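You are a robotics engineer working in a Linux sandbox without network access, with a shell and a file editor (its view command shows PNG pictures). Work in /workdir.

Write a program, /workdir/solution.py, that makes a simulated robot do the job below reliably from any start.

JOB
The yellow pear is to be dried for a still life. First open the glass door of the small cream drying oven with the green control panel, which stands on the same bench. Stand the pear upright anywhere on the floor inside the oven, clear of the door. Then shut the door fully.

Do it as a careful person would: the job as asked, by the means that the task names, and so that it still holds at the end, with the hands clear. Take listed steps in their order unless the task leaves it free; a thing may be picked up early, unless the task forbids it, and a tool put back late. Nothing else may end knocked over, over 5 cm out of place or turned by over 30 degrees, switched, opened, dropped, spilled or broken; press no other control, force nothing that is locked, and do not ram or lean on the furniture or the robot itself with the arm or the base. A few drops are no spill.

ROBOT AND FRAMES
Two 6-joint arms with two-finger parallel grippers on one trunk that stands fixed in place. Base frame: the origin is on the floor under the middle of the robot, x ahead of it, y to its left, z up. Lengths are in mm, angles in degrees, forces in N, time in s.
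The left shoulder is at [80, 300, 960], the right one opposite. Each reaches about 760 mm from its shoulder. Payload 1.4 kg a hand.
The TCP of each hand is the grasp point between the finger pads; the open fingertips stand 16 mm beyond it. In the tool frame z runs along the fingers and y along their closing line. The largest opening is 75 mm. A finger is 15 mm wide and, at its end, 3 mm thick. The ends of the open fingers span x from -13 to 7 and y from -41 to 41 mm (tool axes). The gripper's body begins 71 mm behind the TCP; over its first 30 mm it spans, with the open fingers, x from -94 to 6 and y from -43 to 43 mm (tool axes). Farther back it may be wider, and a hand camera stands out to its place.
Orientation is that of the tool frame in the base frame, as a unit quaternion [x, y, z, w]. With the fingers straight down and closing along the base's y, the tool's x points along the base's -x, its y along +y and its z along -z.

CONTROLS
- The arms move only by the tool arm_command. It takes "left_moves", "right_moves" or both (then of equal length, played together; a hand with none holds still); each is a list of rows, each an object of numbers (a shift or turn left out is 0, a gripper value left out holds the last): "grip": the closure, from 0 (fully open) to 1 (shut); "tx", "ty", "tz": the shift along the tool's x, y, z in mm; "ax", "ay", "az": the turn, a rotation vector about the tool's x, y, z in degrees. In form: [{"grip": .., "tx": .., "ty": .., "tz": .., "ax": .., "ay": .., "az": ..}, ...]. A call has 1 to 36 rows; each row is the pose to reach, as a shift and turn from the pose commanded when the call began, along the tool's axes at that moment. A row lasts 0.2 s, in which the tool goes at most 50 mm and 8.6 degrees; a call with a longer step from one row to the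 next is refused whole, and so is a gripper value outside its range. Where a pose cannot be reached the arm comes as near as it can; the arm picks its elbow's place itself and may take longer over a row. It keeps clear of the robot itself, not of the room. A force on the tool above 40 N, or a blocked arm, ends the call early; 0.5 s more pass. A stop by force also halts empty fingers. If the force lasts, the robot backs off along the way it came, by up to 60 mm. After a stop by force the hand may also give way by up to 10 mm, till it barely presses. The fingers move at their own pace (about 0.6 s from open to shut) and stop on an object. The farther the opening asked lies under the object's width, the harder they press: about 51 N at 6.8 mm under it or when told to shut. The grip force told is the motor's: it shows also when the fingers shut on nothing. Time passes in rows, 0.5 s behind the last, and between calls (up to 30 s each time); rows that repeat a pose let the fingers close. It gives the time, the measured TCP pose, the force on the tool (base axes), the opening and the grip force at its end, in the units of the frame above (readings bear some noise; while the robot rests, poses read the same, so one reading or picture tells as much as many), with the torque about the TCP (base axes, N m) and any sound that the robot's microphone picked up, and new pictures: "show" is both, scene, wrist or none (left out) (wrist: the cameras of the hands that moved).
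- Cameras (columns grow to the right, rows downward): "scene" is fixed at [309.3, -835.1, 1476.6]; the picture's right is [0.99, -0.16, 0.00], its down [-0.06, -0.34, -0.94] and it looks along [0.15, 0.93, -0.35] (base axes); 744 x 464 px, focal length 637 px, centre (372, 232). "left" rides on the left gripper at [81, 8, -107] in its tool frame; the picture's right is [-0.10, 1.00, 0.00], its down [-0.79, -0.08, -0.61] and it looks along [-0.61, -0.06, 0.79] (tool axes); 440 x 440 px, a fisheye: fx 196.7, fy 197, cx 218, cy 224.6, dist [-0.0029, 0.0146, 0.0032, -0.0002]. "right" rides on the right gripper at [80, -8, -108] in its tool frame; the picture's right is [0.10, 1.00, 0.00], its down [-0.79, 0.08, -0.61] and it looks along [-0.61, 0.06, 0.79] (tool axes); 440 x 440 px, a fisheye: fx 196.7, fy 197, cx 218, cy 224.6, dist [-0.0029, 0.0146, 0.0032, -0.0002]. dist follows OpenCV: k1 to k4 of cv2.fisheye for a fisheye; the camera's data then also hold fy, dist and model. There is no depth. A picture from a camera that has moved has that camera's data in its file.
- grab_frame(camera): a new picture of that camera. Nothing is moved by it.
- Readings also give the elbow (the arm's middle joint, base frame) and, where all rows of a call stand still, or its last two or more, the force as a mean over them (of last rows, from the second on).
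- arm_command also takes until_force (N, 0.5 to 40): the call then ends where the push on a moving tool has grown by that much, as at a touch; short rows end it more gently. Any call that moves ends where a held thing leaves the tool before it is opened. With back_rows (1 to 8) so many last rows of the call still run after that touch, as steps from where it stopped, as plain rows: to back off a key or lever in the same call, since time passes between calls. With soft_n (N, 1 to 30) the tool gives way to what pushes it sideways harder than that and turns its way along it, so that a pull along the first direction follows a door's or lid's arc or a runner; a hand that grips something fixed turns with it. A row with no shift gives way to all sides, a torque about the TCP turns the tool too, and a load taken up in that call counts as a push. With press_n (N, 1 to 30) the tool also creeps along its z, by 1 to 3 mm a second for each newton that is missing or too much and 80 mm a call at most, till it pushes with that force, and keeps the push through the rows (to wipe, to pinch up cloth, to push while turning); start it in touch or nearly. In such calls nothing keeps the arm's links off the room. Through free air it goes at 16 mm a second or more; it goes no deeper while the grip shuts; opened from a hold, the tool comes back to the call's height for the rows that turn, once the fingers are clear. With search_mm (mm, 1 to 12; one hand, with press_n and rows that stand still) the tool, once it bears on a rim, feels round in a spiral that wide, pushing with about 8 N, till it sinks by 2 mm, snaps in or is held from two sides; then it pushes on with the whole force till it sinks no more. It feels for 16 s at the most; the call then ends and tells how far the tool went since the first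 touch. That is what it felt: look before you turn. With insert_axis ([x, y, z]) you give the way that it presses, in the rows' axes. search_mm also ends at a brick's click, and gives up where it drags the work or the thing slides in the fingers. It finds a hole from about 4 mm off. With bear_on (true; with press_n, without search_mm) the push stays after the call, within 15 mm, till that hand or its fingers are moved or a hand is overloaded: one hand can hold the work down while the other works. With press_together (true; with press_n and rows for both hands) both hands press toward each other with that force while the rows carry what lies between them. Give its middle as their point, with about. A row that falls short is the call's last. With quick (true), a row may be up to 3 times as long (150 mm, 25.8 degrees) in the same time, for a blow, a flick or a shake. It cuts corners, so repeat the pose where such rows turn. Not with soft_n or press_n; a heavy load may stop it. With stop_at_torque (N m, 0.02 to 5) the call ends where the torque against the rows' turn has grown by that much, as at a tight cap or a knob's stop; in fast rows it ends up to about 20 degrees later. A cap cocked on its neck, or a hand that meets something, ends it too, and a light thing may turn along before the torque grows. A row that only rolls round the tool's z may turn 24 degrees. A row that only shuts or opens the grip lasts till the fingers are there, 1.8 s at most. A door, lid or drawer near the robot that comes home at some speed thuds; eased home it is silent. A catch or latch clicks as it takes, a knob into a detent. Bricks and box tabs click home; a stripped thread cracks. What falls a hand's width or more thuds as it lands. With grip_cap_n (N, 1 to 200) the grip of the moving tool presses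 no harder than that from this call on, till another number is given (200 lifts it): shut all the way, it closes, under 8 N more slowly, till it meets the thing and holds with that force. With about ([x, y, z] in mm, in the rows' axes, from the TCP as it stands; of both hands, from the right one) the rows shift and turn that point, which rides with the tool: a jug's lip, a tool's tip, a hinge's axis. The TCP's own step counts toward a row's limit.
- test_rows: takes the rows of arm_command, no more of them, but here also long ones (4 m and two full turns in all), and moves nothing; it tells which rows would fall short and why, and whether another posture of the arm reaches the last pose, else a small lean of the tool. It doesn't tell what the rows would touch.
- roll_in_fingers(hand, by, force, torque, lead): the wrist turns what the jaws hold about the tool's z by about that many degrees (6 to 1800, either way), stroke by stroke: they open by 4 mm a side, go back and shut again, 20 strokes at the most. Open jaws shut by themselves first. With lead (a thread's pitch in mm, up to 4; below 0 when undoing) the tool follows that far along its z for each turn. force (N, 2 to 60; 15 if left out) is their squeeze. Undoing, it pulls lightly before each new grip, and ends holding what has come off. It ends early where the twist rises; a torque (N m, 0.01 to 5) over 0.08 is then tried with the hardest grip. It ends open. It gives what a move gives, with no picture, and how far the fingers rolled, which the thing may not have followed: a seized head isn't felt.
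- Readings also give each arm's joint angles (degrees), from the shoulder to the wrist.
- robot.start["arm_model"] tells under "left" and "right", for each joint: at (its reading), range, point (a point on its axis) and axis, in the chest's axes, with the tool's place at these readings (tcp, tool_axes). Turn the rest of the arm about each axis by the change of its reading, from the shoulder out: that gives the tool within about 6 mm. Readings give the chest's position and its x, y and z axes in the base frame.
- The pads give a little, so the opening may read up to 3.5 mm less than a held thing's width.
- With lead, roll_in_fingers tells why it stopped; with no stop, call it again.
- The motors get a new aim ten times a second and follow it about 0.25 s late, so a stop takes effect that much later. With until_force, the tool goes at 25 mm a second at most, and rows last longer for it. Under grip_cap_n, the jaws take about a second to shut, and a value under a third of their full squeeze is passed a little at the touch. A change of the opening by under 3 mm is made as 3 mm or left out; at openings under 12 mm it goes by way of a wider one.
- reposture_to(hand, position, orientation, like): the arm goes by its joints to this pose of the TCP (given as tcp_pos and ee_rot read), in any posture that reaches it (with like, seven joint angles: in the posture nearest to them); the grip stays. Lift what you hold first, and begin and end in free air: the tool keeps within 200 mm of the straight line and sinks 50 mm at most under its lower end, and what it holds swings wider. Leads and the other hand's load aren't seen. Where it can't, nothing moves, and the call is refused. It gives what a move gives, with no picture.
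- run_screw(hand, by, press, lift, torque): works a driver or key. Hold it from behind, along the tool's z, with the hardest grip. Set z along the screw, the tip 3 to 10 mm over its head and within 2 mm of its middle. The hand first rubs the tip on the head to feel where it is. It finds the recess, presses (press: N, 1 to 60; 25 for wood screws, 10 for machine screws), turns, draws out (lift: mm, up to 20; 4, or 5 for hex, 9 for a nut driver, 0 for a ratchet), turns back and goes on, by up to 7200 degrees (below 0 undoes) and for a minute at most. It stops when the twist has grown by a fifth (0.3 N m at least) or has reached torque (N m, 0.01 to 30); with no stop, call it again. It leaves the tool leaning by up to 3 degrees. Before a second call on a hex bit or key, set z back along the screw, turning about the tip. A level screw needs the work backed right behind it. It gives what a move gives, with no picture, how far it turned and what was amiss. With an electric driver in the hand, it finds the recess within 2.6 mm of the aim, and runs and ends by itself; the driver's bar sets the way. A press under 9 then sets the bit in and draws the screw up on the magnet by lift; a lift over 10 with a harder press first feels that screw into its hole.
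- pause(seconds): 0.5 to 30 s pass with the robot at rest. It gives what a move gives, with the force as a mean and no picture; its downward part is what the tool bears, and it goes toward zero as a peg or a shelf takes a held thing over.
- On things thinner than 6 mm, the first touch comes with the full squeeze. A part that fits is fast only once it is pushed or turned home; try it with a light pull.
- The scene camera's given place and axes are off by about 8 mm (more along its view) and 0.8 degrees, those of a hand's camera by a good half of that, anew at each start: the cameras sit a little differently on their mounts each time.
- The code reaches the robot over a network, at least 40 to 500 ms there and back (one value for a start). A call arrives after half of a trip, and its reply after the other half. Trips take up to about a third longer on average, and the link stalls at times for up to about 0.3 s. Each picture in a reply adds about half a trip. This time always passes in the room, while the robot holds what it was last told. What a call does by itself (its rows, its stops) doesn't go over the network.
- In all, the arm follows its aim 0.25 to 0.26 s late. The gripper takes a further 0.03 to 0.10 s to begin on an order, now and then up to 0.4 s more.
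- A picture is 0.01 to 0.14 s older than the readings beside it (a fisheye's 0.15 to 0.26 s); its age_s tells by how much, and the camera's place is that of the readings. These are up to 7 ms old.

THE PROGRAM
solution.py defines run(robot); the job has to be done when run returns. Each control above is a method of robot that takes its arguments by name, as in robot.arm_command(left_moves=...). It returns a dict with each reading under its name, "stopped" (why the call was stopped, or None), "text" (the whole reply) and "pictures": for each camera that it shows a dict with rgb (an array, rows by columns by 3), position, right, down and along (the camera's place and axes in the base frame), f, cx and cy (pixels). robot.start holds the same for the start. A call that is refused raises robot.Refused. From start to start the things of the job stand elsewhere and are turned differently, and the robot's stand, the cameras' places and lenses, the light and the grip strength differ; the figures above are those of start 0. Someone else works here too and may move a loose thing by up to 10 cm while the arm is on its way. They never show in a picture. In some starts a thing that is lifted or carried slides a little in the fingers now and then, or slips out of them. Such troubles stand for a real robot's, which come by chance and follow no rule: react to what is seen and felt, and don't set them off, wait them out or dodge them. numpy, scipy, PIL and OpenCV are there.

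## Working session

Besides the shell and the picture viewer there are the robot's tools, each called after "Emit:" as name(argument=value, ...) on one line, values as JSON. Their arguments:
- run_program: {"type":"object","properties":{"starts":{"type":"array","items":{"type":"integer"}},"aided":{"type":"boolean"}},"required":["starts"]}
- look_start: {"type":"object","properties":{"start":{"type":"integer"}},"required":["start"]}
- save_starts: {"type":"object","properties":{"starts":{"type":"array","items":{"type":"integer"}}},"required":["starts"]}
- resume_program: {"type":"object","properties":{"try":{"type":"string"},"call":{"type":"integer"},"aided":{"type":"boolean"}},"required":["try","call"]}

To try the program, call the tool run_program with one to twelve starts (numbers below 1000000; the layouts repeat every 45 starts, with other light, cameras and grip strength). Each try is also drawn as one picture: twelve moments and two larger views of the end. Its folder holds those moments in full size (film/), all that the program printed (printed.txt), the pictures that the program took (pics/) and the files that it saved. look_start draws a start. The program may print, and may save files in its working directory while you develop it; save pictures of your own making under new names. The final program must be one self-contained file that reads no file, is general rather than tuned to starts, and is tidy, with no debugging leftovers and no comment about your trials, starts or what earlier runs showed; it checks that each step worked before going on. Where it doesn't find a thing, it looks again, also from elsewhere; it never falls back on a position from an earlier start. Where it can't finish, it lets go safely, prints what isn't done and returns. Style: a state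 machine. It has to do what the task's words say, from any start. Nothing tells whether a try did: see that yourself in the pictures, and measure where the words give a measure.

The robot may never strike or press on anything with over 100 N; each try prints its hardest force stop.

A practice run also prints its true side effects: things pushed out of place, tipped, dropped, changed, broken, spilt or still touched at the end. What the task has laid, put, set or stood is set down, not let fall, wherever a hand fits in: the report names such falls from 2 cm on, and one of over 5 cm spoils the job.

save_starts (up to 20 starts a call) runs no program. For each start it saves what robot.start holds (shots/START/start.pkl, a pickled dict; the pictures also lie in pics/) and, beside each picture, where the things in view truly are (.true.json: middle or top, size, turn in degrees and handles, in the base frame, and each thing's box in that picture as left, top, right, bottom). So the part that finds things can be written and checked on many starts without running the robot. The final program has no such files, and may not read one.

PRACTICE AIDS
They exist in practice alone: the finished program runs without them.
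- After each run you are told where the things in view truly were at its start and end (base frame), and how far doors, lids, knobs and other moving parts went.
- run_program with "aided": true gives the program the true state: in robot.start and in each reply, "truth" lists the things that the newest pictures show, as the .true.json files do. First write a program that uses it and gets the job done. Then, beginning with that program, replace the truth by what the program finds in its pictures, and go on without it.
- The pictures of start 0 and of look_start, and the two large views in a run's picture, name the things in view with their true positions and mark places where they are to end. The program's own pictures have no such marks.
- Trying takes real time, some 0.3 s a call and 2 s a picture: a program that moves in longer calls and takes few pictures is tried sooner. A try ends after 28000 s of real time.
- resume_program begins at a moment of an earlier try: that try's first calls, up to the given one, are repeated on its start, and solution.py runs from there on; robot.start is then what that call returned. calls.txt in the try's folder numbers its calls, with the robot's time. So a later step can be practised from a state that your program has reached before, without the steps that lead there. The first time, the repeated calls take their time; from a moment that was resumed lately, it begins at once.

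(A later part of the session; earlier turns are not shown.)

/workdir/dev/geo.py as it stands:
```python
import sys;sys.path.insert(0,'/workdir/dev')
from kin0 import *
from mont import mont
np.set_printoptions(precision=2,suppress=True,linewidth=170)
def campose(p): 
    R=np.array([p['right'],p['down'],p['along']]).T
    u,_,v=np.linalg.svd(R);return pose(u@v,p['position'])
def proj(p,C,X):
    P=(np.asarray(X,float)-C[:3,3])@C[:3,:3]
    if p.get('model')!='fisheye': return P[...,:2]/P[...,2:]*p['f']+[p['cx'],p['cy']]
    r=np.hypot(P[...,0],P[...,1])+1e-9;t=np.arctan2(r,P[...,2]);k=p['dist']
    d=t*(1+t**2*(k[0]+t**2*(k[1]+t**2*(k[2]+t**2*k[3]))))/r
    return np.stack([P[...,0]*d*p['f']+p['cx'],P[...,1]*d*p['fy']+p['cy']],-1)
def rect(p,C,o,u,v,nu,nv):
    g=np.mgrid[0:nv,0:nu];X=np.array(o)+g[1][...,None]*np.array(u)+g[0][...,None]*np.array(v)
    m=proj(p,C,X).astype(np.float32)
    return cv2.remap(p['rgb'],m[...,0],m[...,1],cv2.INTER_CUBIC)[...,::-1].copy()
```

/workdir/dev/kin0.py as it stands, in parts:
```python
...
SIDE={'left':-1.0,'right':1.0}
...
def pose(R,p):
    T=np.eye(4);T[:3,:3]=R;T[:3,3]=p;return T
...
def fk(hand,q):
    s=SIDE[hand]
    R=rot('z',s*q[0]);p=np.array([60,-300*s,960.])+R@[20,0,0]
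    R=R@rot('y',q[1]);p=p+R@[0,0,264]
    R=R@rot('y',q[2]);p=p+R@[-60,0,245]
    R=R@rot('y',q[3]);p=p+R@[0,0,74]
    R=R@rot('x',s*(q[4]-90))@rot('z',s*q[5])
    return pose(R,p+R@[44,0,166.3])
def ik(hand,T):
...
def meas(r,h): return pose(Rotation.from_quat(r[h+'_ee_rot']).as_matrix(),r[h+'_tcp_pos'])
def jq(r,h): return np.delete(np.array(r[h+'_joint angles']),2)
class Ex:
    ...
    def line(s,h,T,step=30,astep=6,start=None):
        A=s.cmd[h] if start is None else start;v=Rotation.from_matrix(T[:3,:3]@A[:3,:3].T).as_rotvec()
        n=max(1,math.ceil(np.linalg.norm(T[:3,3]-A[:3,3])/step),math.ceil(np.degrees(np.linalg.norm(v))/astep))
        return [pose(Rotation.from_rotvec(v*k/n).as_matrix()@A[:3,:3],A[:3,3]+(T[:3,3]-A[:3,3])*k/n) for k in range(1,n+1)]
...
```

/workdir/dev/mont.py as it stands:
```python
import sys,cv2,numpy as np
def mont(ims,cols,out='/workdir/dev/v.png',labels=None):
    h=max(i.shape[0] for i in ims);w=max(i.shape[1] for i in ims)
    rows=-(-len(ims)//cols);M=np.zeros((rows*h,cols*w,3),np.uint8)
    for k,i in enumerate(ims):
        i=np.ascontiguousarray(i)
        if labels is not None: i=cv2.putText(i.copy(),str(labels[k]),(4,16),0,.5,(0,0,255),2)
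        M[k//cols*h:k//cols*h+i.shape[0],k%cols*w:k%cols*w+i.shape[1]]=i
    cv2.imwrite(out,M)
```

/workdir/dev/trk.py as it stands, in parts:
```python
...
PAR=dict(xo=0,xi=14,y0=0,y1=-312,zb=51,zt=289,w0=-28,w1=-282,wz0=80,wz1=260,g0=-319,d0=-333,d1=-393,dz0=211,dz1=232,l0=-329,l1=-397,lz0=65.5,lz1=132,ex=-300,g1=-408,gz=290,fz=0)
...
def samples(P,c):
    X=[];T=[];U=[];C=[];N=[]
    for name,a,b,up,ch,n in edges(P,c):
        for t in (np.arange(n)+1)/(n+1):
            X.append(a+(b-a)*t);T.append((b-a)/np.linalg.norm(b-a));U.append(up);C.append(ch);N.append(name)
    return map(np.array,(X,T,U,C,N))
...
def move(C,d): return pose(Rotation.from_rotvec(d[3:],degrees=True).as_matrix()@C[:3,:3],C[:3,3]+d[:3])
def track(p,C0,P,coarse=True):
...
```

Emit:
run_program(starts=[19,23,32], aided=true)

```text
start 19: the program ran to its end; ended at 62 s after 25 calls; force stops 0; side effects: none; picture: runs/005_start19/film.png
truly, at the start (base frame, mm): drying cabinet door middle [690.0, 114.0, 1050.0], turned to 0.0 degrees (shut 0.0, open 115.0); pear middle [471.0, -109.0, 928.0], turned 84.0 degrees; hare transfer film middle [451.0, -325.0, 880.0], turned -90.0 degrees; bird film negative middle [456.0, 285.0, 880.0], turned -91.0 degrees; cream coaster blank middle [456.0, -210.0, 882.0], turned -90.0 degrees; boat transfer film middle [451.0, -435.0, 880.0], turned -90.0 degrees; cyanotype sheet middle [461.0, 460.0, 880.0], turned -90.0 degrees; white coaster blank middle [478.0, -548.0, 882.0], turned 0.0 degrees; plate bench left drawer middle [609.0, -158.0, 760.0], slid to 0.0 (shut 0.0, open 360.0); orange polymer plate middle [461.0, 640.0, 881.0], turned -88.0 degrees; heat press die middle [656.0, -450.0, 964.0], slid to 0.0 (shut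 0.0, open 24.0); heat press power switch middle [576.0, -588.0, 920.0], turned to 0.0 degrees (shut 0.0, open 90.0); plate bench far left drawer middle [609.0, 527.0, 760.0], slid to 0.0 (shut 0.0, open 360.0); screen squeegee middle [458.0, -670.0, 891.0], turned -90.0 degrees; exposure unit start button middle [626.0, 550.0, 975.0], slid to -0.0 (shut 0.0, open 4.0); heat press middle [689.0, -492.0, 990.0], turned -90.0 degrees
truly, at the end (base frame, mm): drying cabinet door middle [690.0, 114.0, 1050.0], turned to 0.0 degrees (shut 0.0, open 115.0); pear middle [471.0, -109.0, 928.0], turned 84.0 degrees; drying cabinet floor top [830.0, 120.0, 930.0], turned -90.0 degrees; drying cabinet power switch middle [685.0, -85.0, 980.0], turned to 0.0 degrees (shut 0.0, open 90.0); heat press lever middle [593.0, -450.0, 1194.0], turned to -0.0 degrees (shut 0.0, open 42.0); bird film negative middle [456.0, 285.0, 880.0], turned -91.0 degrees; cream coaster blank middle [456.0, -210.0, 882.0], turned -90.0 degrees; heat press die middle [656.0, -450.0, 964.0], slid to 0.0 (shut 0.0, open 24.0); hare transfer film middle [451.0, -325.0, 880.0], turned -90.0 degrees; cyanotype sheet middle [461.0, 460.0, 880.0], turned -90.0 degrees; heat press middle [689.0, -492.0, 990.0], turned -90.0 degrees; boat transfer film middle [451.0, -435.0, 880.0], turned -90.0 degrees; plate bench left drawer middle [609.0, -158.0, 760.0], slid to 0.0 (shut 0.0, open 360.0); drying cabinet middle [850.0, 75.0, 1025.0], turned -90.0 degrees; exposure unit start button middle [626.0, 550.0, 975.0], slid to -0.0 (shut 0.0, open 4.0); drying cabinet cord middle [950.0, -217.0, 904.0]
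truly, parts that move: drying cabinet door turns from 0 (shut) to 115 (open) degrees: 0 at the start, 0 to 0 on the way, 0 at the end; plate bench left drawer slides from 0 (shut) to 360 (open) mm: 0 at the start, 0 to 0 on the way, 0 at the end; heat press die slides from 0 (shut) to 24 (open) mm: 0 at the start, 0 to 0 on the way, 0 at the end; heat press power switch turns from 0 (shut) to 90 (open) degrees: 0 at the start, 0 to 0 on the way, 0 at the end; plate bench far left drawer slides from 0 (shut) to 360 (open) mm: 0 at the start, 0 to 0 on the way, 0 at the end; exposure unit start button slides from 0 (shut) to 4 (open) mm: -0 at the start, -0 to -0 on the way, -0 at the end; drying cabinet power switch turns from 0 (shut) to 90 (open) degrees: 0 at the start, 0 to 0 on the way, 0 at the end; heat press lever turns from 0 (shut) to 42 (open) degrees: -0 at the start, -0 to -0 on the way, -0 at the end
 14.  95.2 -9.8 86.9 -0.5] F [-5.3, 1.3, -0.1] w 75.0 0.1 None
l4 left t 14.5 err [-0.7  2.8  6.3] [-0.4 -0.8  0.7] q [13.3 19.6 84.2 -4.3 74.1 -2.7] F [-5.3, 1.8, -3.0] w 75.0 0.1 None
l5 left t 16.6 err [-3.6 -0.8  6.6] [-0.4 -0.5 -0.5] q [ 33.1  28.9  61.2  15.4 111.8   6.2] F [-3.7, 2.7, -3.4] w 75.0 0.1 None
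l6 left t 18.9 err [-1.2  1.7  4.3] [-0.6 -0.5  0.4] q [ 39.8  32.   55.8  22.2 104.2 -14.5] F [-5.7, 4.2, -4.1] w 75.0 0.0 None
l7 left t 22.1 err [-0.6 -2.3  0.1] [-0.2 -0.2 -0.6] q [ 38.5  22.9  41.8  61.4 122.2  41.4] F [-2.3, 2.8, -4.0] w 75.0 0.0 None
l8 left t 25.4 err [ 1.2 -1.1 -0.1] [-0.2  0.2  0.2] q [ 21.3  -8.2  94.6  41.   70.8 -13.9] F [-0.7, -1.0, -0.7] w 75.0 0.1 None
r0 right t 28.1 err [-1.9 -1.2 -6.1] [-0.1  1.2 -0.2] q [  0.6 -20.   98.5  53.   83.   -5.9] F [0.6, 1.2, -2.5] w 75.0 0.0 None
g0 right t 31.6 err [ 0.6 -3.2 -0.8] [ 0.1  0.1 -0.5] q [ 17.1   2.8  79.4  56.8  49.4 -36.6] F [-3.9, -1.2, -3.6] w 75.0 0.1 None
l9 left t 34.5 err [-1.3  1.5  0.6] [-0.3 -0.3 -0.7] q [ 40.   -0.6  90.3  36.7 123.3  22.3] F [-1.5, 3.1, -2.8] w 75.0 0.0 None
g1 right t 36.2 err [-1.3 -2.7 -0.8] [ 0.3  0.2 -0.3] q [ 22.7   7.3  74.6  56.8  49.4 -36.1] F [-3.2, -1.4, -3.5] w 75.0 0.0 None
l10 left t 40.2 err [ 0.2 -0.3 -2.4] [-0.3  0.8  0.3] q [ 45.3   0.5  95.8  33.9 127.8 -52.4] F [2.9, -2.8, 1.2] w 75.0 0.1 None
g2 right t 41.7 err [-1.2 -2.4 -0.5] [ 0.3  0.2 -0.1] q [ 22.7   7.3  74.5  56.8  49.4 -36.1] F [-3.1, -1.6, -2.9] w 75.0 0.1 None
l11 left t 43.6 err [ 0.   0.8 -2.4] [0.2 0.5 0.1] q [ 45.3   0.3  96.1  33.7 127.9 -52.8] F [2.3, -1.4, -0.3] w 0.0 37.1 None
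g3 right t 45.0 err [-1.2 -2.2 -0.3] [ 0.3  0.2 -0.1] q [ 22.7   7.3  74.5  56.8  49.4 -36.1] F [-2.6, -2.4, -3.1] w 75.0 0.0 None
l0 left t 49.0 err [ 2.4 -0.9 -2.9] [ 0.7  0.3 -0.3] q [  1.2 -19.6  98.1  52.2  83.4  -6.4] F [1.3, -1.2, -1.0] w 0.0 36.7 None
r1 right t 52.3 err [ 1.2 -1.3 -0.5] [-0.   0.4  0.3] q [24.2 -4.2 96.3 18.3 93.6  1.4] F [2.5, 0.5, 2.4] w 75.0 0.1 None
r2 right t 54.6 err [-4.9 -0.5 -3.9] [ 0.   0.7 -0.1] q [16.3 17.5 88.1  0.  86.5 -0.8] F [-4.0, -1.1, -2.1] w 75.0 0.0 None
r3 right t 56.8 err [-1.1 -3.2  1. ] [ 0.1  0.3 -0.6] q [25.2 22.5 78.4 -0.7 85.8 -0.5] F [-5.0, -2.5, -2.0] w 75.0 0.1 None
r4 right t 58.8 err [ 0.  -2.5  4.6] [ 0.1 -0.2  0.5] q [ 42.2  33.   54.7  19.6 120.6   9.1] F [-2.8, -4.3, -2.5] w 75.0 0.0 None
r5 right t 62.1 err [0.7 0.2 1.7] [ 0.2 -0.5 -0.7] q [  1.5  16.8  84.   11.   63.9 -10. ] F [-5.6, 1.0, -3.1] w 75.0 0.1 None

start 23: the program ran to its end; ended at 64 s after 25 calls; force stops 0; side effects: none; picture: runs/005_start23/film.png
truly, at the start (base frame, mm): drying cabinet door middle [690.0, 114.0, 1050.0], turned to 0.0 degrees (shut 0.0, open 115.0); pear middle [429.0, -93.0, 928.0], turned -61.0 degrees; hare transfer film middle [451.0, -325.0, 880.0], turned -90.0 degrees; bird film negative middle [456.0, 285.0, 880.0], turned -91.0 degrees; cream coaster blank middle [456.0, -210.0, 882.0], turned -90.0 degrees; boat transfer film middle [451.0, -435.0, 880.0], turned -90.0 degrees; cyanotype sheet middle [461.0, 460.0, 880.0], turned -90.0 degrees; white coaster blank middle [478.0, -548.0, 882.0], turned 0.0 degrees; plate bench left drawer middle [609.0, -158.0, 760.0], slid to 0.0 (shut 0.0, open 360.0); orange polymer plate middle [461.0, 640.0, 881.0], turned -88.0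 degrees; heat press die middle [656.0, -450.0, 964.0], slid to 0.0 (shut 0.0, open 24.0); heat press power switch middle [576.0, -588.0, 920.0], turned to 0.0 degrees (shut 0.0, open 90.0); screen squeegee middle [458.0, -670.0, 891.0], turned -90.0 degrees; plate bench far left drawer middle [609.0, 527.0, 760.0], slid to 0.0 (shut 0.0, open 360.0); exposure unit start button middle [626.0, 550.0, 975.0], slid to -0.0 (shut 0.0, open 4.0); heat press middle [689.0, -492.0, 990.0], turned -90.0 degrees
truly, at the end (base frame, mm): drying cabinet door middle [690.0, 114.0, 1050.0], turned to 0.0 degrees (shut 0.0, open 115.0); pear middle [429.0, -93.0, 928.0], turned -61.0 degrees; drying cabinet floor top [830.0, 120.0, 930.0], turned -90.0 degrees; drying cabinet power switch middle [685.0, -85.0, 980.0], turned to 0.0 degrees (shut 0.0, open 90.0); heat press lever middle [593.0, -450.0, 1194.0], turned to -0.0 degrees (shut 0.0, open 42.0); cream coaster blank middle [456.0, -210.0, 882.0], turned -90.0 degrees; heat press die middle [656.0, -450.0, 964.0], slid to 0.0 (shut 0.0, open 24.0); bird film negative middle [456.0, 285.0, 880.0], turned -91.0 degrees; hare transfer film middle [451.0, -325.0, 880.0], turned -90.0 degrees; heat press middle [689.0, -492.0, 990.0], turned -90.0 degrees; cyanotype sheet middle [461.0, 460.0, 880.0], turned -90.0 degrees; boat transfer film middle [451.0, -435.0, 880.0], turned -90.0 degrees; plate bench left drawer middle [609.0, -158.0, 760.0], slid to 0.0 (shut 0.0, open 360.0); drying cabinet middle [850.0, 75.0, 1025.0], turned -90.0 degrees; drying cabinet cord middle [950.0, -217.0, 904.0]; heat press power switch middle [576.0, -588.0, 920.0], turned to 0.0 degrees (shut 0.0, open 90.0)
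truly, parts that move: drying cabinet door turns from 0 (shut) to 115 (open) degrees: 0 at the start, 0 to 0 on the way, 0 at the end; plate bench left drawer slides from 0 (shut) to 360 (open) mm: 0 at the start, 0 to 0 on the way, 0 at the end; heat press die slides from 0 (shut) to 24 (open) mm: 0 at the start, 0 to 0 on the way, 0 at the end; heat press power switch turns from 0 (shut) to 90 (open) degrees: 0 at the start, 0 to 0 on the way, 0 at the end; plate bench far left drawer slides from 0 (shut) to 360 (open) mm: 0 at the start, 0 to 0 on the way, 0 at the end; exposure unit start button slides from 0 (shut) to 4 (open) mm: -0 at the start, -0 to -0 on the way, -0 at the end; drying cabinet power switch turns from 0 (shut) to 90 (open) degrees: 0 at the start, 0 to 0 on the way, 0 at the end; heat press lever turns from 0 (shut) to 42 (open) degrees: -0 at the start, -0 to -0 on the way, -0 at the end
.  -0.9] F [-0.4, 0.5, 1.5] w 75.0 0.1 None
l4 left t 14.9 err [-0.4  5.4  6.3] [-0.4 -0.3  0.4] q [12.9 19.8 83.5 -3.3 73.5 -2.7] F [-5.0, 2.1, -2.2] w 75.0 0.0 None
l5 left t 17.0 err [-3.5  3.   4.8] [ 0.1 -0.4 -0.3] q [ 32.8  28.5  62.2  15.1 111.7   5.8] F [-4.2, 4.0, -3.6] w 75.0 0.0 None
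l6 left t 19.4 err [2.7 2.9 4.6] [-0.5 -0.5  0.5] q [ 39.4  32.7  54.5  22.7 104.  -14.6] F [-5.1, 4.7, -2.6] w 75.0 0.1 None
l7 left t 22.8 err [ 1.5 -2.7  1.3] [ 0.  -0.1 -0.5] q [ 38.4  24.   39.6  62.3 122.1  41.2] F [-1.9, 1.3, -2.4] w 75.0 0.0 None
l8 left t 26.1 err [ 3.5 -1.8  1.5] [-0.3 -0.3  0.4] q [ 21.3  -8.   94.4  40.4  70.9 -13.7] F [2.5, -2.3, 1.6] w 75.0 0.1 None
r0 right t 28.9 err [-1.1 -0.2 -6. ] [-0.3  1.5 -0.6] q [  1.2 -19.6  98.1  53.3  83.9  -5.5] F [-0.1, -1.3, -1.3] w 75.0 0.1 None
g0 right t 32.5 err [ 0.2 -3.  -2.9] [ 0.1 -0.  -0.7] q [ 17.2   2.2  80.7  55.7  49.7 -36.3] F [-3.3, -0.1, -4.7] w 75.0 0.1 None
l9 left t 35.4 err [ 0.2  1.1 -0.4] [ 0.1 -0.  -0.2] q [4.010e+01 1.000e-01 8.960e+01 3.730e+01 1.237e+02 2.260e+01] F [0.2, 3.1, -1.7] w 75.0 0.1 None
g1 right t 37.2 err [ 2.2 -1.4 -0.7] [ 0.1 -0.1 -0.2] q [ 22.8   7.8  74.   56.6  49.7 -36.2] F [-2.9, -1.7, -3.3] w 75.0 0.1 None
l10 left t 41.3 err [ 1.7  1.1 -2. ] [0.1 0.4 0.3] q [ 45.1   0.5  95.9  33.5 127.9 -52.9] F [2.8, -3.2, 2.1] w 75.0 0.0 None
g2 right t 42.9 err [ 2.2 -1.2 -0.5] [ 0.1 -0.1 -0.2] q [ 22.8   7.8  74.   56.6  49.7 -36.2] F [-2.4, -1.6, -2.8] w 75.0 0.1 None
l11 left t 44.9 err [ 1.7  0.8 -2.7] [0.2 0.4 0.1] q [ 45.1   0.5  96.1  33.3 127.9 -53.1] F [2.1, -1.5, 1.6] w 0.0 44.8 None
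g3 right t 46.4 err [ 2.2 -1.1 -0.4] [ 0.1 -0.1 -0.2] q [ 22.8   7.8  73.9  56.6  49.7 -36.2] F [-2.3, -1.2, -2.6] w 75.0 0.0 None
l0 left t 50.4 err [ 2.9 -1.2 -2.6] [ 0.5  0.2 -0. ] q [  1.3 -19.5  98.   52.2  83.5  -6.1] F [0.3, -1.3, -0.9] w 0.0 45.2 None
r1 right t 53.8 err [ 0.6 -1.4 -2.4] [-0.3  0.2  0.2] q [24.3 -4.4 96.9 17.9 93.9  1.3] F [3.4, 0.5, 2.6] w 75.0 0.1 None
r2 right t 56.1 err [-3.3 -3.5 -2.7] [-0.2  0.6 -0. ] q [15.9 17.7 87.6  0.4 86.  -1. ] F [-5.0, -1.0, -2.8] w 75.0 0.1 None
r3 right t 58.3 err [-3.5 -1.6  0.2] [-0.1  0.2 -0.4] q [25.5 22.2 78.8 -0.7 85.9 -0.7] F [-4.6, -1.9, -2.3] w 75.0 0.2 None
r4 right t 60.5 err [-1.5 -1.4  2.1] [ 0.3 -0.4  0.4] q [ 42.5  32.4  56.4  18.3 120.9   9.3] F [-5.7, -4.4, -4.5] w 75.0 0.0 None
r5 right t 63.8 err [-2.  -2.2  0.4] [ 0.2 -0.6 -0.4] q [  1.1  16.2  85.1  10.5  63.3 -10.3] F [-5.2, 0.7, -1.8] w 75.0 0.0 None

start 32: the program ran to its end; ended at 65 s after 25 calls; force stops 0; side effects: none; picture: runs/005_start32/film.png
truly, at the start (base frame, mm): drying cabinet door middle [690.0, 114.0, 1050.0], turned to 0.0 degrees (shut 0.0, open 115.0); pear middle [462.0, -101.0, 928.0], turned 50.0 degrees; hare transfer film middle [451.0, -325.0, 880.0], turned -90.0 degrees; bird film negative middle [456.0, 285.0, 880.0], turned -91.0 degrees; cream coaster blank middle [456.0, -210.0, 882.0], turned -90.0 degrees; boat transfer film middle [451.0, -435.0, 880.0], turned -90.0 degrees; cyanotype sheet middle [461.0, 460.0, 880.0], turned -90.0 degrees; white coaster blank middle [478.0, -548.0, 882.0], turned 0.0 degrees; plate bench left drawer middle [609.0, -158.0, 760.0], slid to 0.0 (shut 0.0, open 360.0); orange polymer plate middle [461.0, 640.0, 881.0], turned -88.0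 degrees; heat press die middle [656.0, -450.0, 964.0], slid to 0.0 (shut 0.0, open 24.0); heat press power switch middle [576.0, -588.0, 920.0], turned to 0.0 degrees (shut 0.0, open 90.0); screen squeegee middle [458.0, -670.0, 891.0], turned -90.0 degrees; plate bench far left drawer middle [609.0, 527.0, 760.0], slid to 0.0 (shut 0.0, open 360.0); exposure unit start button middle [626.0, 550.0, 975.0], slid to -0.0 (shut 0.0, open 4.0); heat press middle [689.0, -492.0, 990.0], turned -90.0 degrees
truly, at the end (base frame, mm): drying cabinet door middle [690.0, 114.0, 1050.0], turned to 0.0 degrees (shut 0.0, open 115.0); pear middle [462.0, -101.0, 928.0], turned 50.0 degrees; drying cabinet floor top [830.0, 120.0, 930.0], turned -90.0 degrees; drying cabinet power switch middle [685.0, -85.0, 980.0], turned to 0.0 degrees (shut 0.0, open 90.0); heat press lever middle [593.0, -450.0, 1194.0], turned to -0.0 degrees (shut 0.0, open 42.0); cream coaster blank middle [456.0, -210.0, 882.0], turned -90.0 degrees; bird film negative middle [456.0, 285.0, 880.0], turned -91.0 degrees; heat press die middle [656.0, -450.0, 964.0], slid to 0.0 (shut 0.0, open 24.0); hare transfer film middle [451.0, -325.0, 880.0], turned -90.0 degrees; heat press middle [689.0, -492.0, 990.0], turned -90.0 degrees; cyanotype sheet middle [461.0, 460.0, 880.0], turned -90.0 degrees; boat transfer film middle [451.0, -435.0, 880.0], turned -90.0 degrees; plate bench left drawer middle [609.0, -158.0, 760.0], slid to 0.0 (shut 0.0, open 360.0); drying cabinet middle [850.0, 75.0, 1025.0], turned -90.0 degrees; exposure unit start button middle [626.0, 550.0, 975.0], slid to -0.0 (shut 0.0, open 4.0); drying cabinet cord middle [950.0, -217.0, 904.0]
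truly, parts that move: drying cabinet door turns from 0 (shut) to 115 (open) degrees: 0 at the start, 0 to 0 on the way, 0 at the end; plate bench left drawer slides from 0 (shut) to 360 (open) mm: 0 at the start, 0 to 0 on the way, 0 at the end; heat press die slides from 0 (shut) to 24 (open) mm: 0 at the start, 0 to 0 on the way, 0 at the end; heat press power switch turns from 0 (shut) to 90 (open) degrees: 0 at the start, 0 to 0 on the way, 0 at the end; plate bench far left drawer slides from 0 (shut) to 360 (open) mm: 0 at the start, 0 to 0 on the way, 0 at the end; exposure unit start button slides from 0 (shut) to 4 (open) mm: -0 at the start, -0 to -0 on the way, -0 at the end; drying cabinet power switch turns from 0 (shut) to 90 (open) degrees: 0 at the start, 0 to 0 on the way, 0 at the end; heat press lever turns from 0 (shut) to 42 (open) degrees: -0 at the start, -0 to -0 on the way, -0 at the end
 -0.6] F [0.5, 0.3, 1.4] w 75.1 0.1 None
l4 left t 15.2 err [-0.6  2.7  2.9] [-0.1 -0.1  0.6] q [13.4 19.9 84.  -3.6 74.3 -2.7] F [-6.2, 1.1, -2.0] w 75.1 0.2 None
l5 left t 17.4 err [0.3 2.  3.5] [-0.4 -0.6 -0.3] q [ 32.6  29.   61.9  14.5 111.4   6. ] F [-5.5, 3.8, -3.3] w 75.1 0.1 None
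l6 left t 19.8 err [2.  4.  4.3] [-0.7 -0.3  0.5] q [ 39.3  32.4  54.9  22.8 103.8 -14.6] F [-4.6, 4.3, -3.9] w 75.1 0.1 None
l7 left t 23.2 err [ 0.7 -3.3 -1.8] [-0.3  0.1 -0.5] q [ 38.5  23.3  41.5  61.5 122.1  41.7] F [-1.9, 0.8, -2.4] w 75.1 0.1 None
l8 left t 26.6 err [ 2.5  0.2 -0.7] [-0.1 -0.2  0.3] q [ 21.1  -8.3  95.1  40.4  70.9 -14. ] F [-0.1, -1.1, 0.5] w 75.1 0.0 None
r0 right t 29.5 err [-2.5 -0.4 -7.3] [ 0.1  1.2 -0.6] q [  0.9 -20.2  99.   52.8  83.5  -5.4] F [-0.4, 0.0, -1.8] w 75.1 0.1 None
g0 right t 33.1 err [ 1.7 -3.9  1.3] [ 0.  -0.  -0.6] q [ 17.    3.1  78.6  57.3  49.5 -36.8] F [-3.6, 0.6, -3.1] w 75.1 0.0 None
l9 left t 36.1 err [ 0.7  0.6 -0.9] [-0.4  0.1 -0.2] q [3.990e+01 1.000e-01 8.970e+01 3.700e+01 1.232e+02 2.280e+01] F [-1.1, 3.0, -3.3] w 75.1 0.1 None
g1 right t 37.9 err [-2.4 -1.8  1.8] [ 0.2 -0.2  0.2] q [ 22.9   7.1  74.3  57.1  49.5 -36.5] F [-3.3, -1.6, -3.4] w 75.1 0.1 None
l10 left t 42.2 err [ 2.2 -0.4 -2.7] [-0.2  0.8  0.2] q [ 45.1   0.9  95.3  34.1 127.6 -52.5] F [2.0, -1.9, 1.5] w 75.1 0.0 None
g2 right t 43.8 err [-2.4 -1.7  2. ] [ 0.3 -0.3  0.2] q [ 22.9   7.1  74.2  57.1  49.5 -36.5] F [-2.8, -1.3, -2.6] w 75.1 0.0 None
l11 left t 45.8 err [ 2.5 -0.2 -2.8] [-0.2  0.4  0.2] q [ 45.1   0.7  95.8  33.4 127.7 -52.7] F [1.8, -1.8, 1.1] w 0.0 40.3 None
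g3 right t 47.4 err [-2.3 -1.6  2.1] [ 0.3 -0.3  0.2] q [ 22.9   7.1  74.2  57.1  49.5 -36.5] F [-3.2, -0.6, -2.6] w 75.1 0.1 None
l0 left t 51.4 err [ 3.9 -0.2 -1.8] [ 0.5  0.2 -0.2] q [  1.  -19.3  97.6  52.3  83.3  -6.3] F [0.7, -1.5, -1.1] w 0.0 40.0 None
r1 right t 54.9 err [-1.2 -1.5 -0.4] [-0.3  0.   0.2] q [24.5 -4.8 97.  18.  94.2  1.2] F [1.8, 0.3, 1.4] w 75.1 0.0 None
r2 right t 57.3 err [-3.   1.2 -2. ] [ 0.1  0.7 -0.4] q [16.5 18.  87.1  0.5 86.8 -0.6] F [-4.5, -0.5, -2.0] w 75.1 0.2 None
r3 right t 59.5 err [ 0.7 -2.9 -1.2] [ 0.   0.3 -0.4] q [25.1 22.9 78.1 -0.8 85.5 -0.6] F [-5.2, -1.5, -2.0] w 75.1 0.1 None
r4 right t 61.7 err [-1.5  0.9  3.8] [ 0.2 -0.4  0.4] q [ 42.7  33.1  54.8  19.2 121.1   9.2] F [-5.0, -4.8, -3.3] w 75.1 0.1 None
r5 right t 65.2 err [-4.  -1.3  4.4] [ 0.2 -0.4 -0.6] q [  1.3  15.8  84.6  11.5  63.6 -10.1] F [-4.6, 0.5, -2.3] w 75.1 0.0 None
```

```bash
cd /workdir/dev; cat > ba2.py <<'E'
from trk import *
O=pose(np.eye(3),[-684,-278,-880]);V=[]
for run in ('005_start19','005_start23','005_start32'):
    for l in pickle.load(open(f'/workdir/runs/{run}/log.pkl','rb')):
        p=l['r'].get('pictures',{}).get(l['hand'])
        if p is not None and l['tag'] not in ('g0','g1','g2','g3','l10','l11'): V.append(dict(run=run,tag=l['tag'],h=l['hand'],p=p,C0=O@campose(p),q=jq(l['r'],l['hand']),T=meas(l['r'],l['hand']),cmd=l['cmd']))
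P=dict(PAR);P['w1']=-276
free=[k for k in P if k not in('y0','ex','fz','g1')]
for it in range(5):
    H=np.zeros((len(free),)*2);g=np.zeros(len(free));S={}
    for v in V:
        C,d,m=track(v['p'],v['C0'] if it==0 else v['C'],P,it==0);v['C']=C;v['m']=m
        X,q,n,ok,N=m;f=lambda C,P:((proj(v['p'],C,list(samples(P,v['C'][:3,3]))[0])-q)*n).sum(1)[ok]
        try:
            e=f(C,P);w=1/np.sqrt(1+(e/.6)**2)
            A=np.array([(f(move(C,np.eye(6)[i]*.01),P)-e)/.01 for i in range(6)]).T*w[:,None]
            B=np.array([(f(C,{**P,k:P[k]+.01})-e)/.01 for k in free]).T*w[:,None]
        except Exception as x: continue
        Pr=np.eye(len(e))-A@np.linalg.pinv(A);H+=B.T@Pr@B;g+=B.T@Pr@(e*w)
        for a,b in zip(N[ok],e):S.setdefault(a,[]).append(b)
    dx=-np.linalg.solve(H+np.eye(len(g))*.1,g)
    for k,x in zip(free,dx):P[k]+=x
print({k:round(float(x),1) for k,x in P.items()})
print({str(k):(round(float(np.median(x)),2),round(float(np.std(x)),2),len(x)) for k,x in S.items()})
for v in V:
    C,d,m=track(v['p'],v['C0'],P);v['C']=C
    D=np.linalg.inv(v['C0'])@C
    if v['run'][-2:]!='32':print(v['run'][-2:],v['tag'],d,m[3].mean().round(2))
pickle.dump((P,V),open('ba2.pkl','wb'))
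E
python3 ba2.py
```

```text
{'xo': -0.6, 'xi': 12.3, 'y0': 0.0, 'y1': -315.4, 'zb': 50.8, 'zt': 289.2, 'w0': -26.0, 'w1': -279.5, 'wz0': 77.4, 'wz1': 259.9, 'g0': -319.3, 'd0': -334.5, 'd1': -394.5, 'dz0': 208.0, 'dz1': 229.5, 'l0': -331.7, 'l1': -397.5, 'lz0': 63.8, 'lz1': 130.0, 'ex': -300.0, 'g1': -408.0, 'gz': 287.3, 'fz': 0.0}
{'dispL': (0.05, 0.56, 110), 'dispB': (0.04, 0.24, 260), 'dispT': (0.03, 0.42, 254), 'labL': (-0.04, 0.51, 259), 'labR': (0.22, 0.55, 306), 'labB': (0.06, 0.27, 336), 'labT': (0.01, 0.17, 352), 'panB': (0.58, 0.31, 326), 'plinthB': (-0.08, 0.13, 970), 'panR': (0.06, 0.3, 683), 'panL': (-0.51, 0.55, 170), 'doorR': (0.05, 0.38, 524), 'doorB': (-0.0, 0.14, 912), 'winT': (0.01, 0.22, 688), 'winB': (0.0, 0.3, 745), 'winL': (-0.02, 0.34, 532), 'panT': (-0.04, 0.37, 288), 'winR': (-0.03, 0.55, 415), 'dispR': (-0.02, 0.44, 100), 'plinthL': (0.16, 0.43, 105), 'sideB': (-0.1, 0.57, 140), 'panL2': (0.29, 0.33, 160)}
19 l0 [-4.73  1.07 -5.28 -1.93  2.74  1.06] 0.8
19 l1 [-0.39  2.06 -5.04 -2.59  3.25 -0.26] 0.94
19 l2 [-0.55 -1.78 -6.11 -3.05  3.75 -0.  ] 0.89
19 l3 [-0.39  2.05 -7.31 -1.83  3.42 -0.29] 0.72
19 l4 [-0.89  2.88 -7.59 -1.05  4.33 -0.12] 0.69
19 l5 [ 0.07  3.   -8.41  0.05  2.94 -0.33] 0.74
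19 l6 [-0.25  4.69 -9.29  0.67  3.15 -0.09] 0.67
19 l7 [-2.81  3.88 -6.72  0.31  2.   -0.03] 0.99
19 l8 [-3.68  2.   -5.87 -0.01  3.85  0.8 ] 0.89
19 r0 [-5.16 -1.46  2.04 -0.55 -1.21 -0.56] 0.72
19 l9 [ 2.01  7.67 -2.63  0.38  2.59  0.13] 0.83
19 l0 [-3.08  2.04 -4.22 -1.83  2.92  0.85] 0.82
19 r1 [-4.08 -1.67  0.54 -0.35 -1.52 -0.58] 0.95
19 r2 [-4.03 -0.99  0.62 -0.34 -1.45 -0.54] 0.99
19 r3 [-2.71 -1.06  1.67 -0.4  -1.27 -0.84] 0.66
19 r4 [-3.78  1.99 -0.3  -0.58 -1.29 -0.69] 0.88
19 r5 [-4.01 -2.18  1.54 -0.32 -1.35 -0.8 ] 0.94
23 l0 [-14.63   9.16   1.8    0.2   -3.66  -0.95] 0.87
23 l1 [-12.87  10.83   3.98   0.68  -3.3   -1.44] 0.94
23 l2 [-11.75  10.71   3.43   0.87  -3.17  -1.06] 0.94
23 l3 [-12.74   9.63   2.29   0.62  -3.36  -0.82] 0.67
23 l4 [-9.97  9.57  2.81  0.21 -3.24 -0.79] 0.64
23 l5 [-13.89   3.47  -0.31  -0.22  -2.89  -1.15] 0.62
23 l6 [-11.26   4.59   0.71  -0.6   -2.74  -1.11] 0.63
23 l7 [-20.4   -2.16   0.06  -0.79  -2.52  -1.53] 0.98
23 l8 [-10.18   3.95   1.81  -0.66  -3.5   -0.9 ] 0.88
23 r0 [-1.78 -5.21 -3.73 -0.8  -0.76  1.78] 0.77
23 l9 [-14.56   4.59   3.74  -0.88  -1.97  -1.61] 0.96
23 l0 [-15.22   8.1    1.88   0.25  -3.67  -1.  ] 0.89
23 r1 [ 1.92 -6.51 -5.53 -1.68 -1.5   1.77] 0.96
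23 r2 [ 2.52 -5.03 -4.48 -1.81 -1.38  1.64] 0.98
23 r3 [ 5.23 -5.12 -3.22 -1.91 -1.62  1.32] 0.72
23 r4 [ 3.2  -4.06 -4.77 -2.48 -1.01  1.51] 0.87
23 r5 [ 2.27 -5.05 -3.68 -1.24 -1.63  1.5 ] 0.96
```

```bash
cd /workdir/dev; python3 - <<'E'
from geo import *
ims=[]
for l in pickle.load(open('/workdir/runs/005_start23/log.pkl','rb')):
    if l['tag'] in('g0','g1','g2','g3'):
        im=l['r']['pictures']['right']['rgb'][::-1,::-1,::-1][90:380,60:320]
        ims.append(cv2.resize((255*(im/255.)**.6).astype(np.uint8),None,fx=1.6,fy=1.6,interpolation=cv2.INTER_CUBIC))
mont(ims,4)
E
```

```text
(no output)
```

View /workdir/dev/v.png

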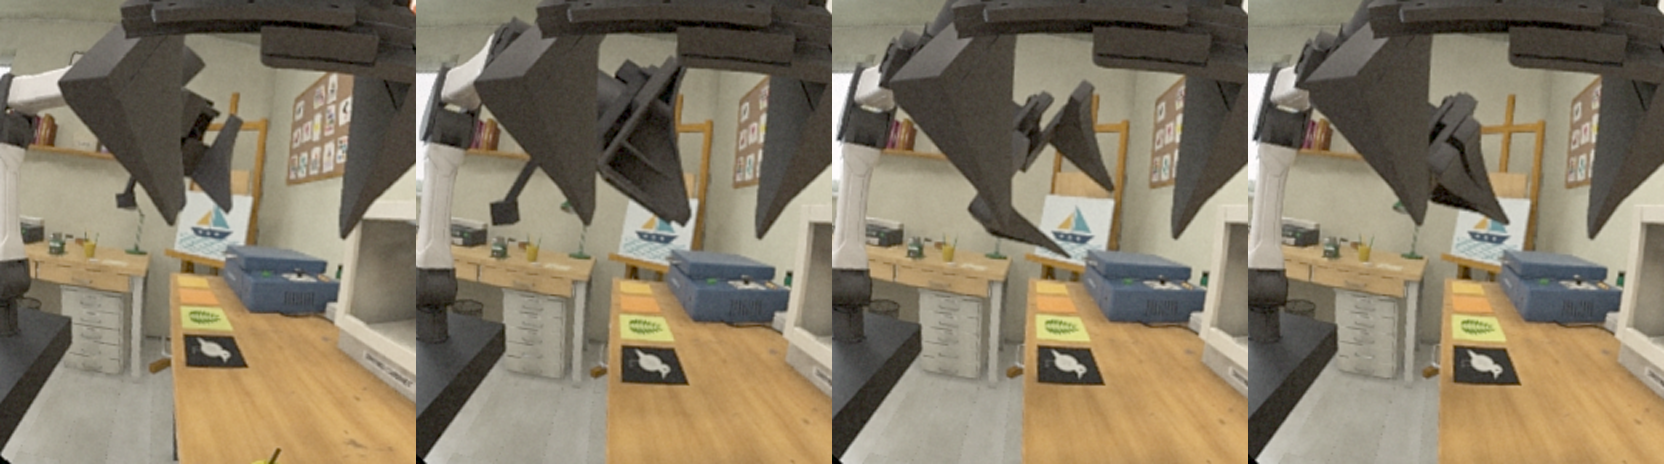

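```bash
cd /workdir/dev; cat > fitq.py <<'E'
from trk import *
P,V=pickle.load(open('ba2.pkl','rb'));O=pose(np.eye(3),[-684,-278,-880])
def sub(A,B): return np.r_[A[:3,3]-B[:3,3],Rotation.from_matrix(A[:3,:3]@B[:3,:3].T).as_rotvec(degrees=True)]
for run in ('005_start19','005_start23','005_start32'):
  for h in SIDE:
    W=[v for v in V if v['run']==run and v['h']==h]
    def res(x,prior=True):
        out=[]
        for v in W:
            M=np.linalg.inv(v['T'])@np.linalg.inv(O)@v['C0']
            T=fk(h,v['q']+x[:6])@np.linalg.inv(fk(h,v['q']))@v['T']
            C=O@T@move(M,x[6:12])
            X,q,n,ok,N=v['m'];e=((proj(v['p'],C,X)-q)*n).sum(1)[ok]
            out.append(sub(v['C'],C)/[2,2,2,.3,.3,.3])
        return np.concatenate(out+[x/[1,1,1,3,3,3,3,3,3,.4,.4,.4]])
    r=least_squares(res,np.zeros(12))
    E=r.fun[:-12].reshape(-1,6)*[2,2,2,.3,.3,.3]
    print(run,h,r.x,'rms',E.std(0))
    if run[-2:]=='19' and h=='left':print(E)
print(np.linalg.inv(V[0]['T'])@campose(V[0]['p']))
E
python3 fitq.py; python3 - <<'E'
import sys;sys.path.insert(0,'/workdir/dev')
from geo import *
ims=[];lb=[]
for s in range(12):
    st=pickle.load(open(f'/workdir/shots/{s}/start.pkl','rb'))
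    h='left' if s%2 else 'right'
    p=st['pictures'][h];T=meas(st,h);C=campose(p);M=np.linalg.inv(T)@C
    if s<4:print(h,M[:3,3],p['f'],p['cx'],p['cy'],p['dist'])
    im=cv2.resize(p['rgb'][...,::-1],None,fx=1.5,fy=1.5)
    for u in proj(p,M,[(-3,37.5,16),(-3,-37.5,16),(0,0,0),(7,37.5,16),(7,-37.5,16)]): cv2.circle(im,tuple(((u+.5)*1.5-.5).round().astype(int)),2,(0,255,0),-1)
    ims.append(im[240:520,130:530][::-1,::-1]);lb.append(f'{s}{h}')
mont(ims,4,labels=lb)
E
```

```text
005_start19 left [-0.13  0.65 -0.45  3.1  -0.4   1.58 -0.94  4.68  4.34  0.41 -0.27 -0.21] rms [1.3  1.34 1.38 0.31 0.3  0.25]
[[-1.29  0.4  -2.01 -0.06 -0.56  0.3 ]
 [ 1.51  1.19  0.71 -0.48  0.07 -0.29]
 [ 1.07 -1.46  1.48 -0.54  0.32  0.11]
 [ 0.5   0.24  0.77 -0.31  0.08  0.03]
 [-0.06  1.94  0.79  0.01  0.44  0.19]
 [ 0.26 -1.44 -0.36  0.2   0.05 -0.19]
 [-0.72  1.28 -2.07  0.4  -0.14 -0.07]
 [-1.31 -2.16  1.11  0.12 -0.34 -0.53]
 [-0.7   1.11 -1.16  0.42 -0.3   0.22]
 [ 3.35  1.57  2.29  0.18  0.17 -0.27]
 [ 0.26  1.26 -0.84 -0.   -0.39  0.12]]
005_start19 right [-0.01 -0.2  -0.09 -0.23  0.81 -0.46  2.55  2.18 -3.51  0.07 -0.59 -0.1 ] rms [0.43 1.02 0.74 0.23 0.08 0.14]
005_start23 left [  0.24  -1.12   0.48  -1.82  -0.57  -1.19   9.69   2.49 -12.68  -0.05  -0.6   -0.06] rms [1.3  4.16 2.55 0.23 0.24 0.31]
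005_start23 right [-0.37  0.03  0.11 -0.09 -1.14 -2.5   3.58  1.    1.18 -0.04 -0.61 -0.09] rms [0.95 0.96 0.75 0.19 0.15 0.21]
005_start32 left [ 0.43  0.03 -0.07  0.82  0.7  -3.21  8.08  1.73 -6.35 -0.35 -0.16  0.01] rms [0.96 1.47 1.36 0.15 0.22 0.27]
005_start32 right [ 0.17  0.3   0.02  1.87  1.09 -2.32  5.99  1.9  -8.11 -0.06 -0.67 -0.13] rms [1.02 1.91 1.19 0.22 0.16 0.19]
[[  -0.1    -0.79   -0.61   78.8 ]
 [   1.     -0.08   -0.06    8.44]
 [  -0.     -0.61    0.79 -108.97]
 [   0.      0.      0.      1.  ]]
right [  78.55   -8.7  -107.89] 196.7 218.0 224.6 [-0.    0.01  0.   -0.  ]
left [  80.64    7.65 -108.99] 196.7 218.0 224.6 [-0.    0.01  0.   -0.  ]
right [  78.89   -8.38 -107.79] 196.7 218.0 224.6 [-0.    0.01  0.   -0.  ]
left [  80.72    7.75 -108.87] 196.7 218.0 224.6 [-0.    0.01  0.   -0.  ]
```

View /workdir/dev/v.png

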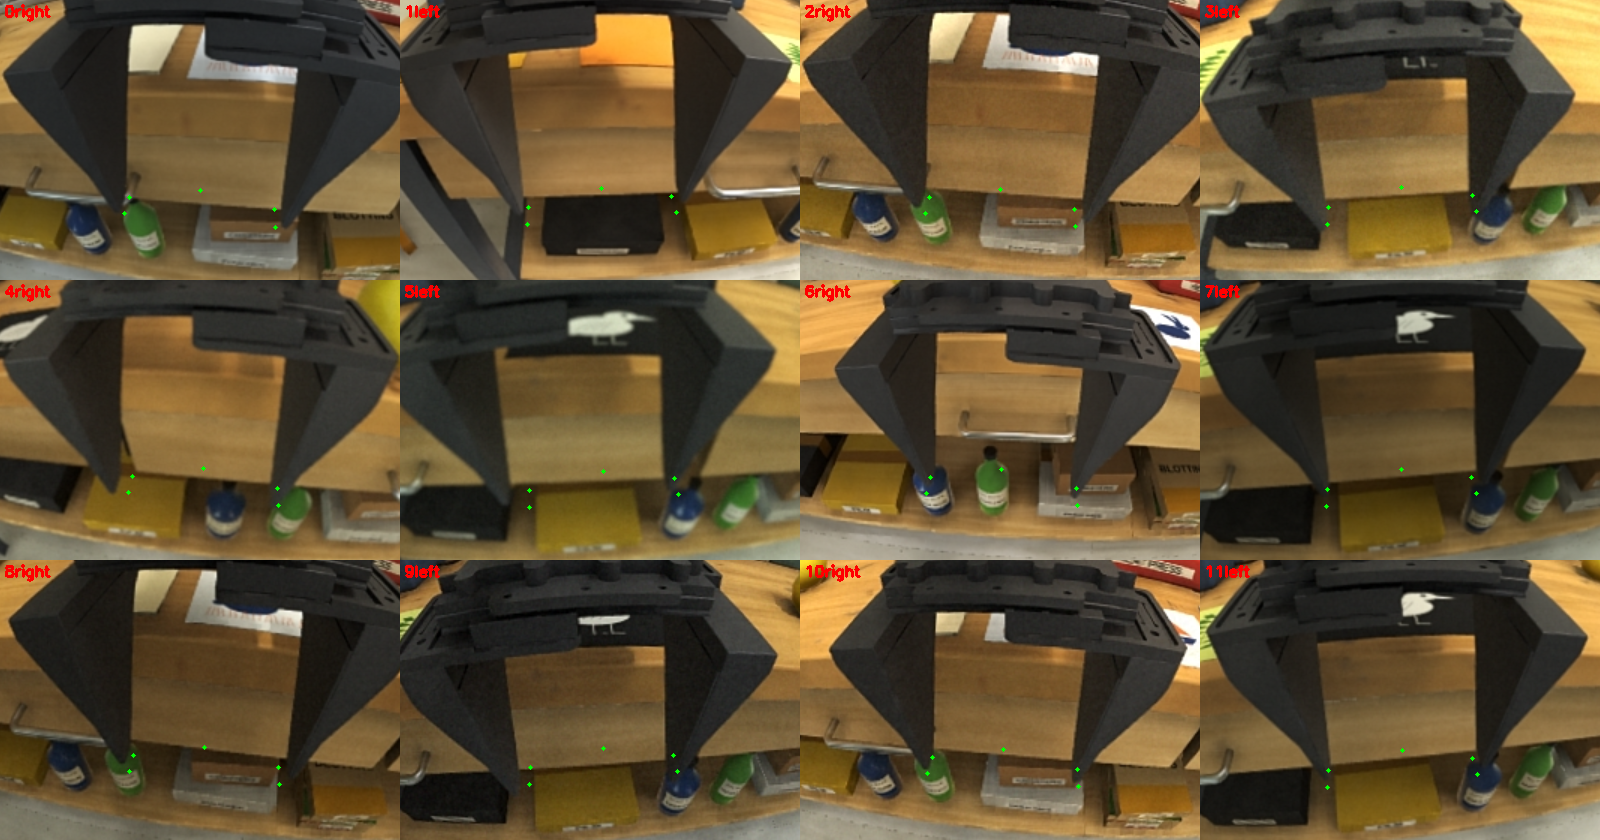

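```bash
cd /workdir/dev; python3 - <<'E'
from trk import *
P,V=pickle.load(open('ba2.pkl','rb'))
ims=[]
for run,h in (('005_start19','right'),('005_start23','left')):
    W=[v for v in V if v['run']==run and v['h']==h and v['tag'] not in()]
    if h=='left': W=W[:-1]
    im=np.max([v['p']['rgb'] for v in W],0)[::-1,::-1,::-1][100:270,70:370]
    ims.append(cv2.resize((255*(im/255.)**.7).astype(np.uint8),None,fx=2.7,fy=2.7,interpolation=cv2.INTER_CUBIC))
L={l['tag']:l for l in pickle.load(open('/workdir/runs/004_start0/log.pkl','rb'))}
O=pose(np.eye(3),[-684,-278,-880]);pe=[]
for t in ('v2','v3','r2','r3'):
    p=L[t]['r']['pictures'][L[t]['hand']];C,d,m=track(p,O@campose(p),P)
    c=np.array([546-684,50-278,0.]);v=c-C[:3,3];v[2]=0;v/=np.linalg.norm(v);u=np.array([v[1],-v[0],0])
    im=rect(p,C,c-u*50+[0,0,120],u/4,(0,0,-.25),400,540);print(C[:3,3]-c)
    for z in range(0,120,20):cv2.line(im,(0,(120-z)*4),(400,(120-z)*4),(255,0,0),1)
    for x in (-33,0,33):cv2.line(im,((x+50)*4,0),((x+50)*4,540),(255,0,0),1)
    pe.append(im)
a=np.hstack(ims);b=np.hstack(pe);cv2.imwrite('v.png',np.vstack([a[:,:1600],b]))
# friction
for run in ('005_start19','005_start23','005_start32'):
    L=pickle.load(open(f'/workdir/runs/{run}/log.pkl','rb'))
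    for h in SIDE:
        prev=None;A=[];B=[]
        for l in L:
            if l['hand']!=h: continue
            q=ik(h,l['cmd'])
            if prev is not None:
                v=np.linalg.inv(prevT)@l['cmd'];e=Ex.__new__(Ex);e.cmd={h:prevT};ln=e.line(h,l['cmd'])
                qp=ik(h,ln[-2]) if len(ln)>1 else prev
                if abs(q-qp).max()>.01:A.append(np.sign(q-qp));B.append(ik(h,meas(l['r'],h))-q)
            prev=q;prevT=l['cmd']
        A=np.array(A);B=np.array(B);o=[]
        for j in range(6):
            M=np.c_[A[:,j],np.ones(len(A))];x=np.linalg.lstsq(M,B[:,j],rcond=None)[0];o.append([*x,(B[:,j]-M@x).std()])
        print(run,h,*np.array(o).T)
E
```

```text
[-177.09  163.29  192.51]
[-120.93  113.83  137.78]
[-100.04 -180.91  147.03]
[ -97.92 -178.2   147.81]
005_start19 left [-0.13 -0.52 -0.49 -0.71 -0.33 -0.29] [ 0.04 -0.15 -0.    0.17 -0.06  0.04] [0.2  0.23 0.42 0.25 0.27 0.25]
005_start19 right [-0.21 -0.29 -0.55 -0.36 -0.44 -0.19] [-0.16 -0.13  0.11 -0.03 -0.16  0.06] [0.14 0.32 0.39 0.3  0.24 0.21]
005_start23 left [-0.23 -0.47 -0.2  -0.34 -0.3  -0.33] [-0.11  0.13 -0.2   0.2  -0.03 -0.07] [0.23 0.49 0.67 0.41 0.25 0.17]
005_start23 right [-0.09 -0.57 -0.37 -0.66 -0.32 -0.21] [-0.12 -0.01  0.62 -0.33 -0.04 -0.  ] [0.26 0.41 0.57 0.37 0.35 0.16]
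005_start32 left [-0.16 -0.45 -0.38 -0.51 -0.41 -0.21] [-0.17  0.17 -0.17  0.07 -0.17  0.03] [0.15 0.34 0.38 0.26 0.15 0.18]
005_start32 right [-0.19 -0.14 -0.1  -0.19 -0.29 -0.32] [-0.04 -0.29  0.33  0.11  0.04 -0.  ] [0.22 0.38 0.46 0.24 0.22 0.17]
```

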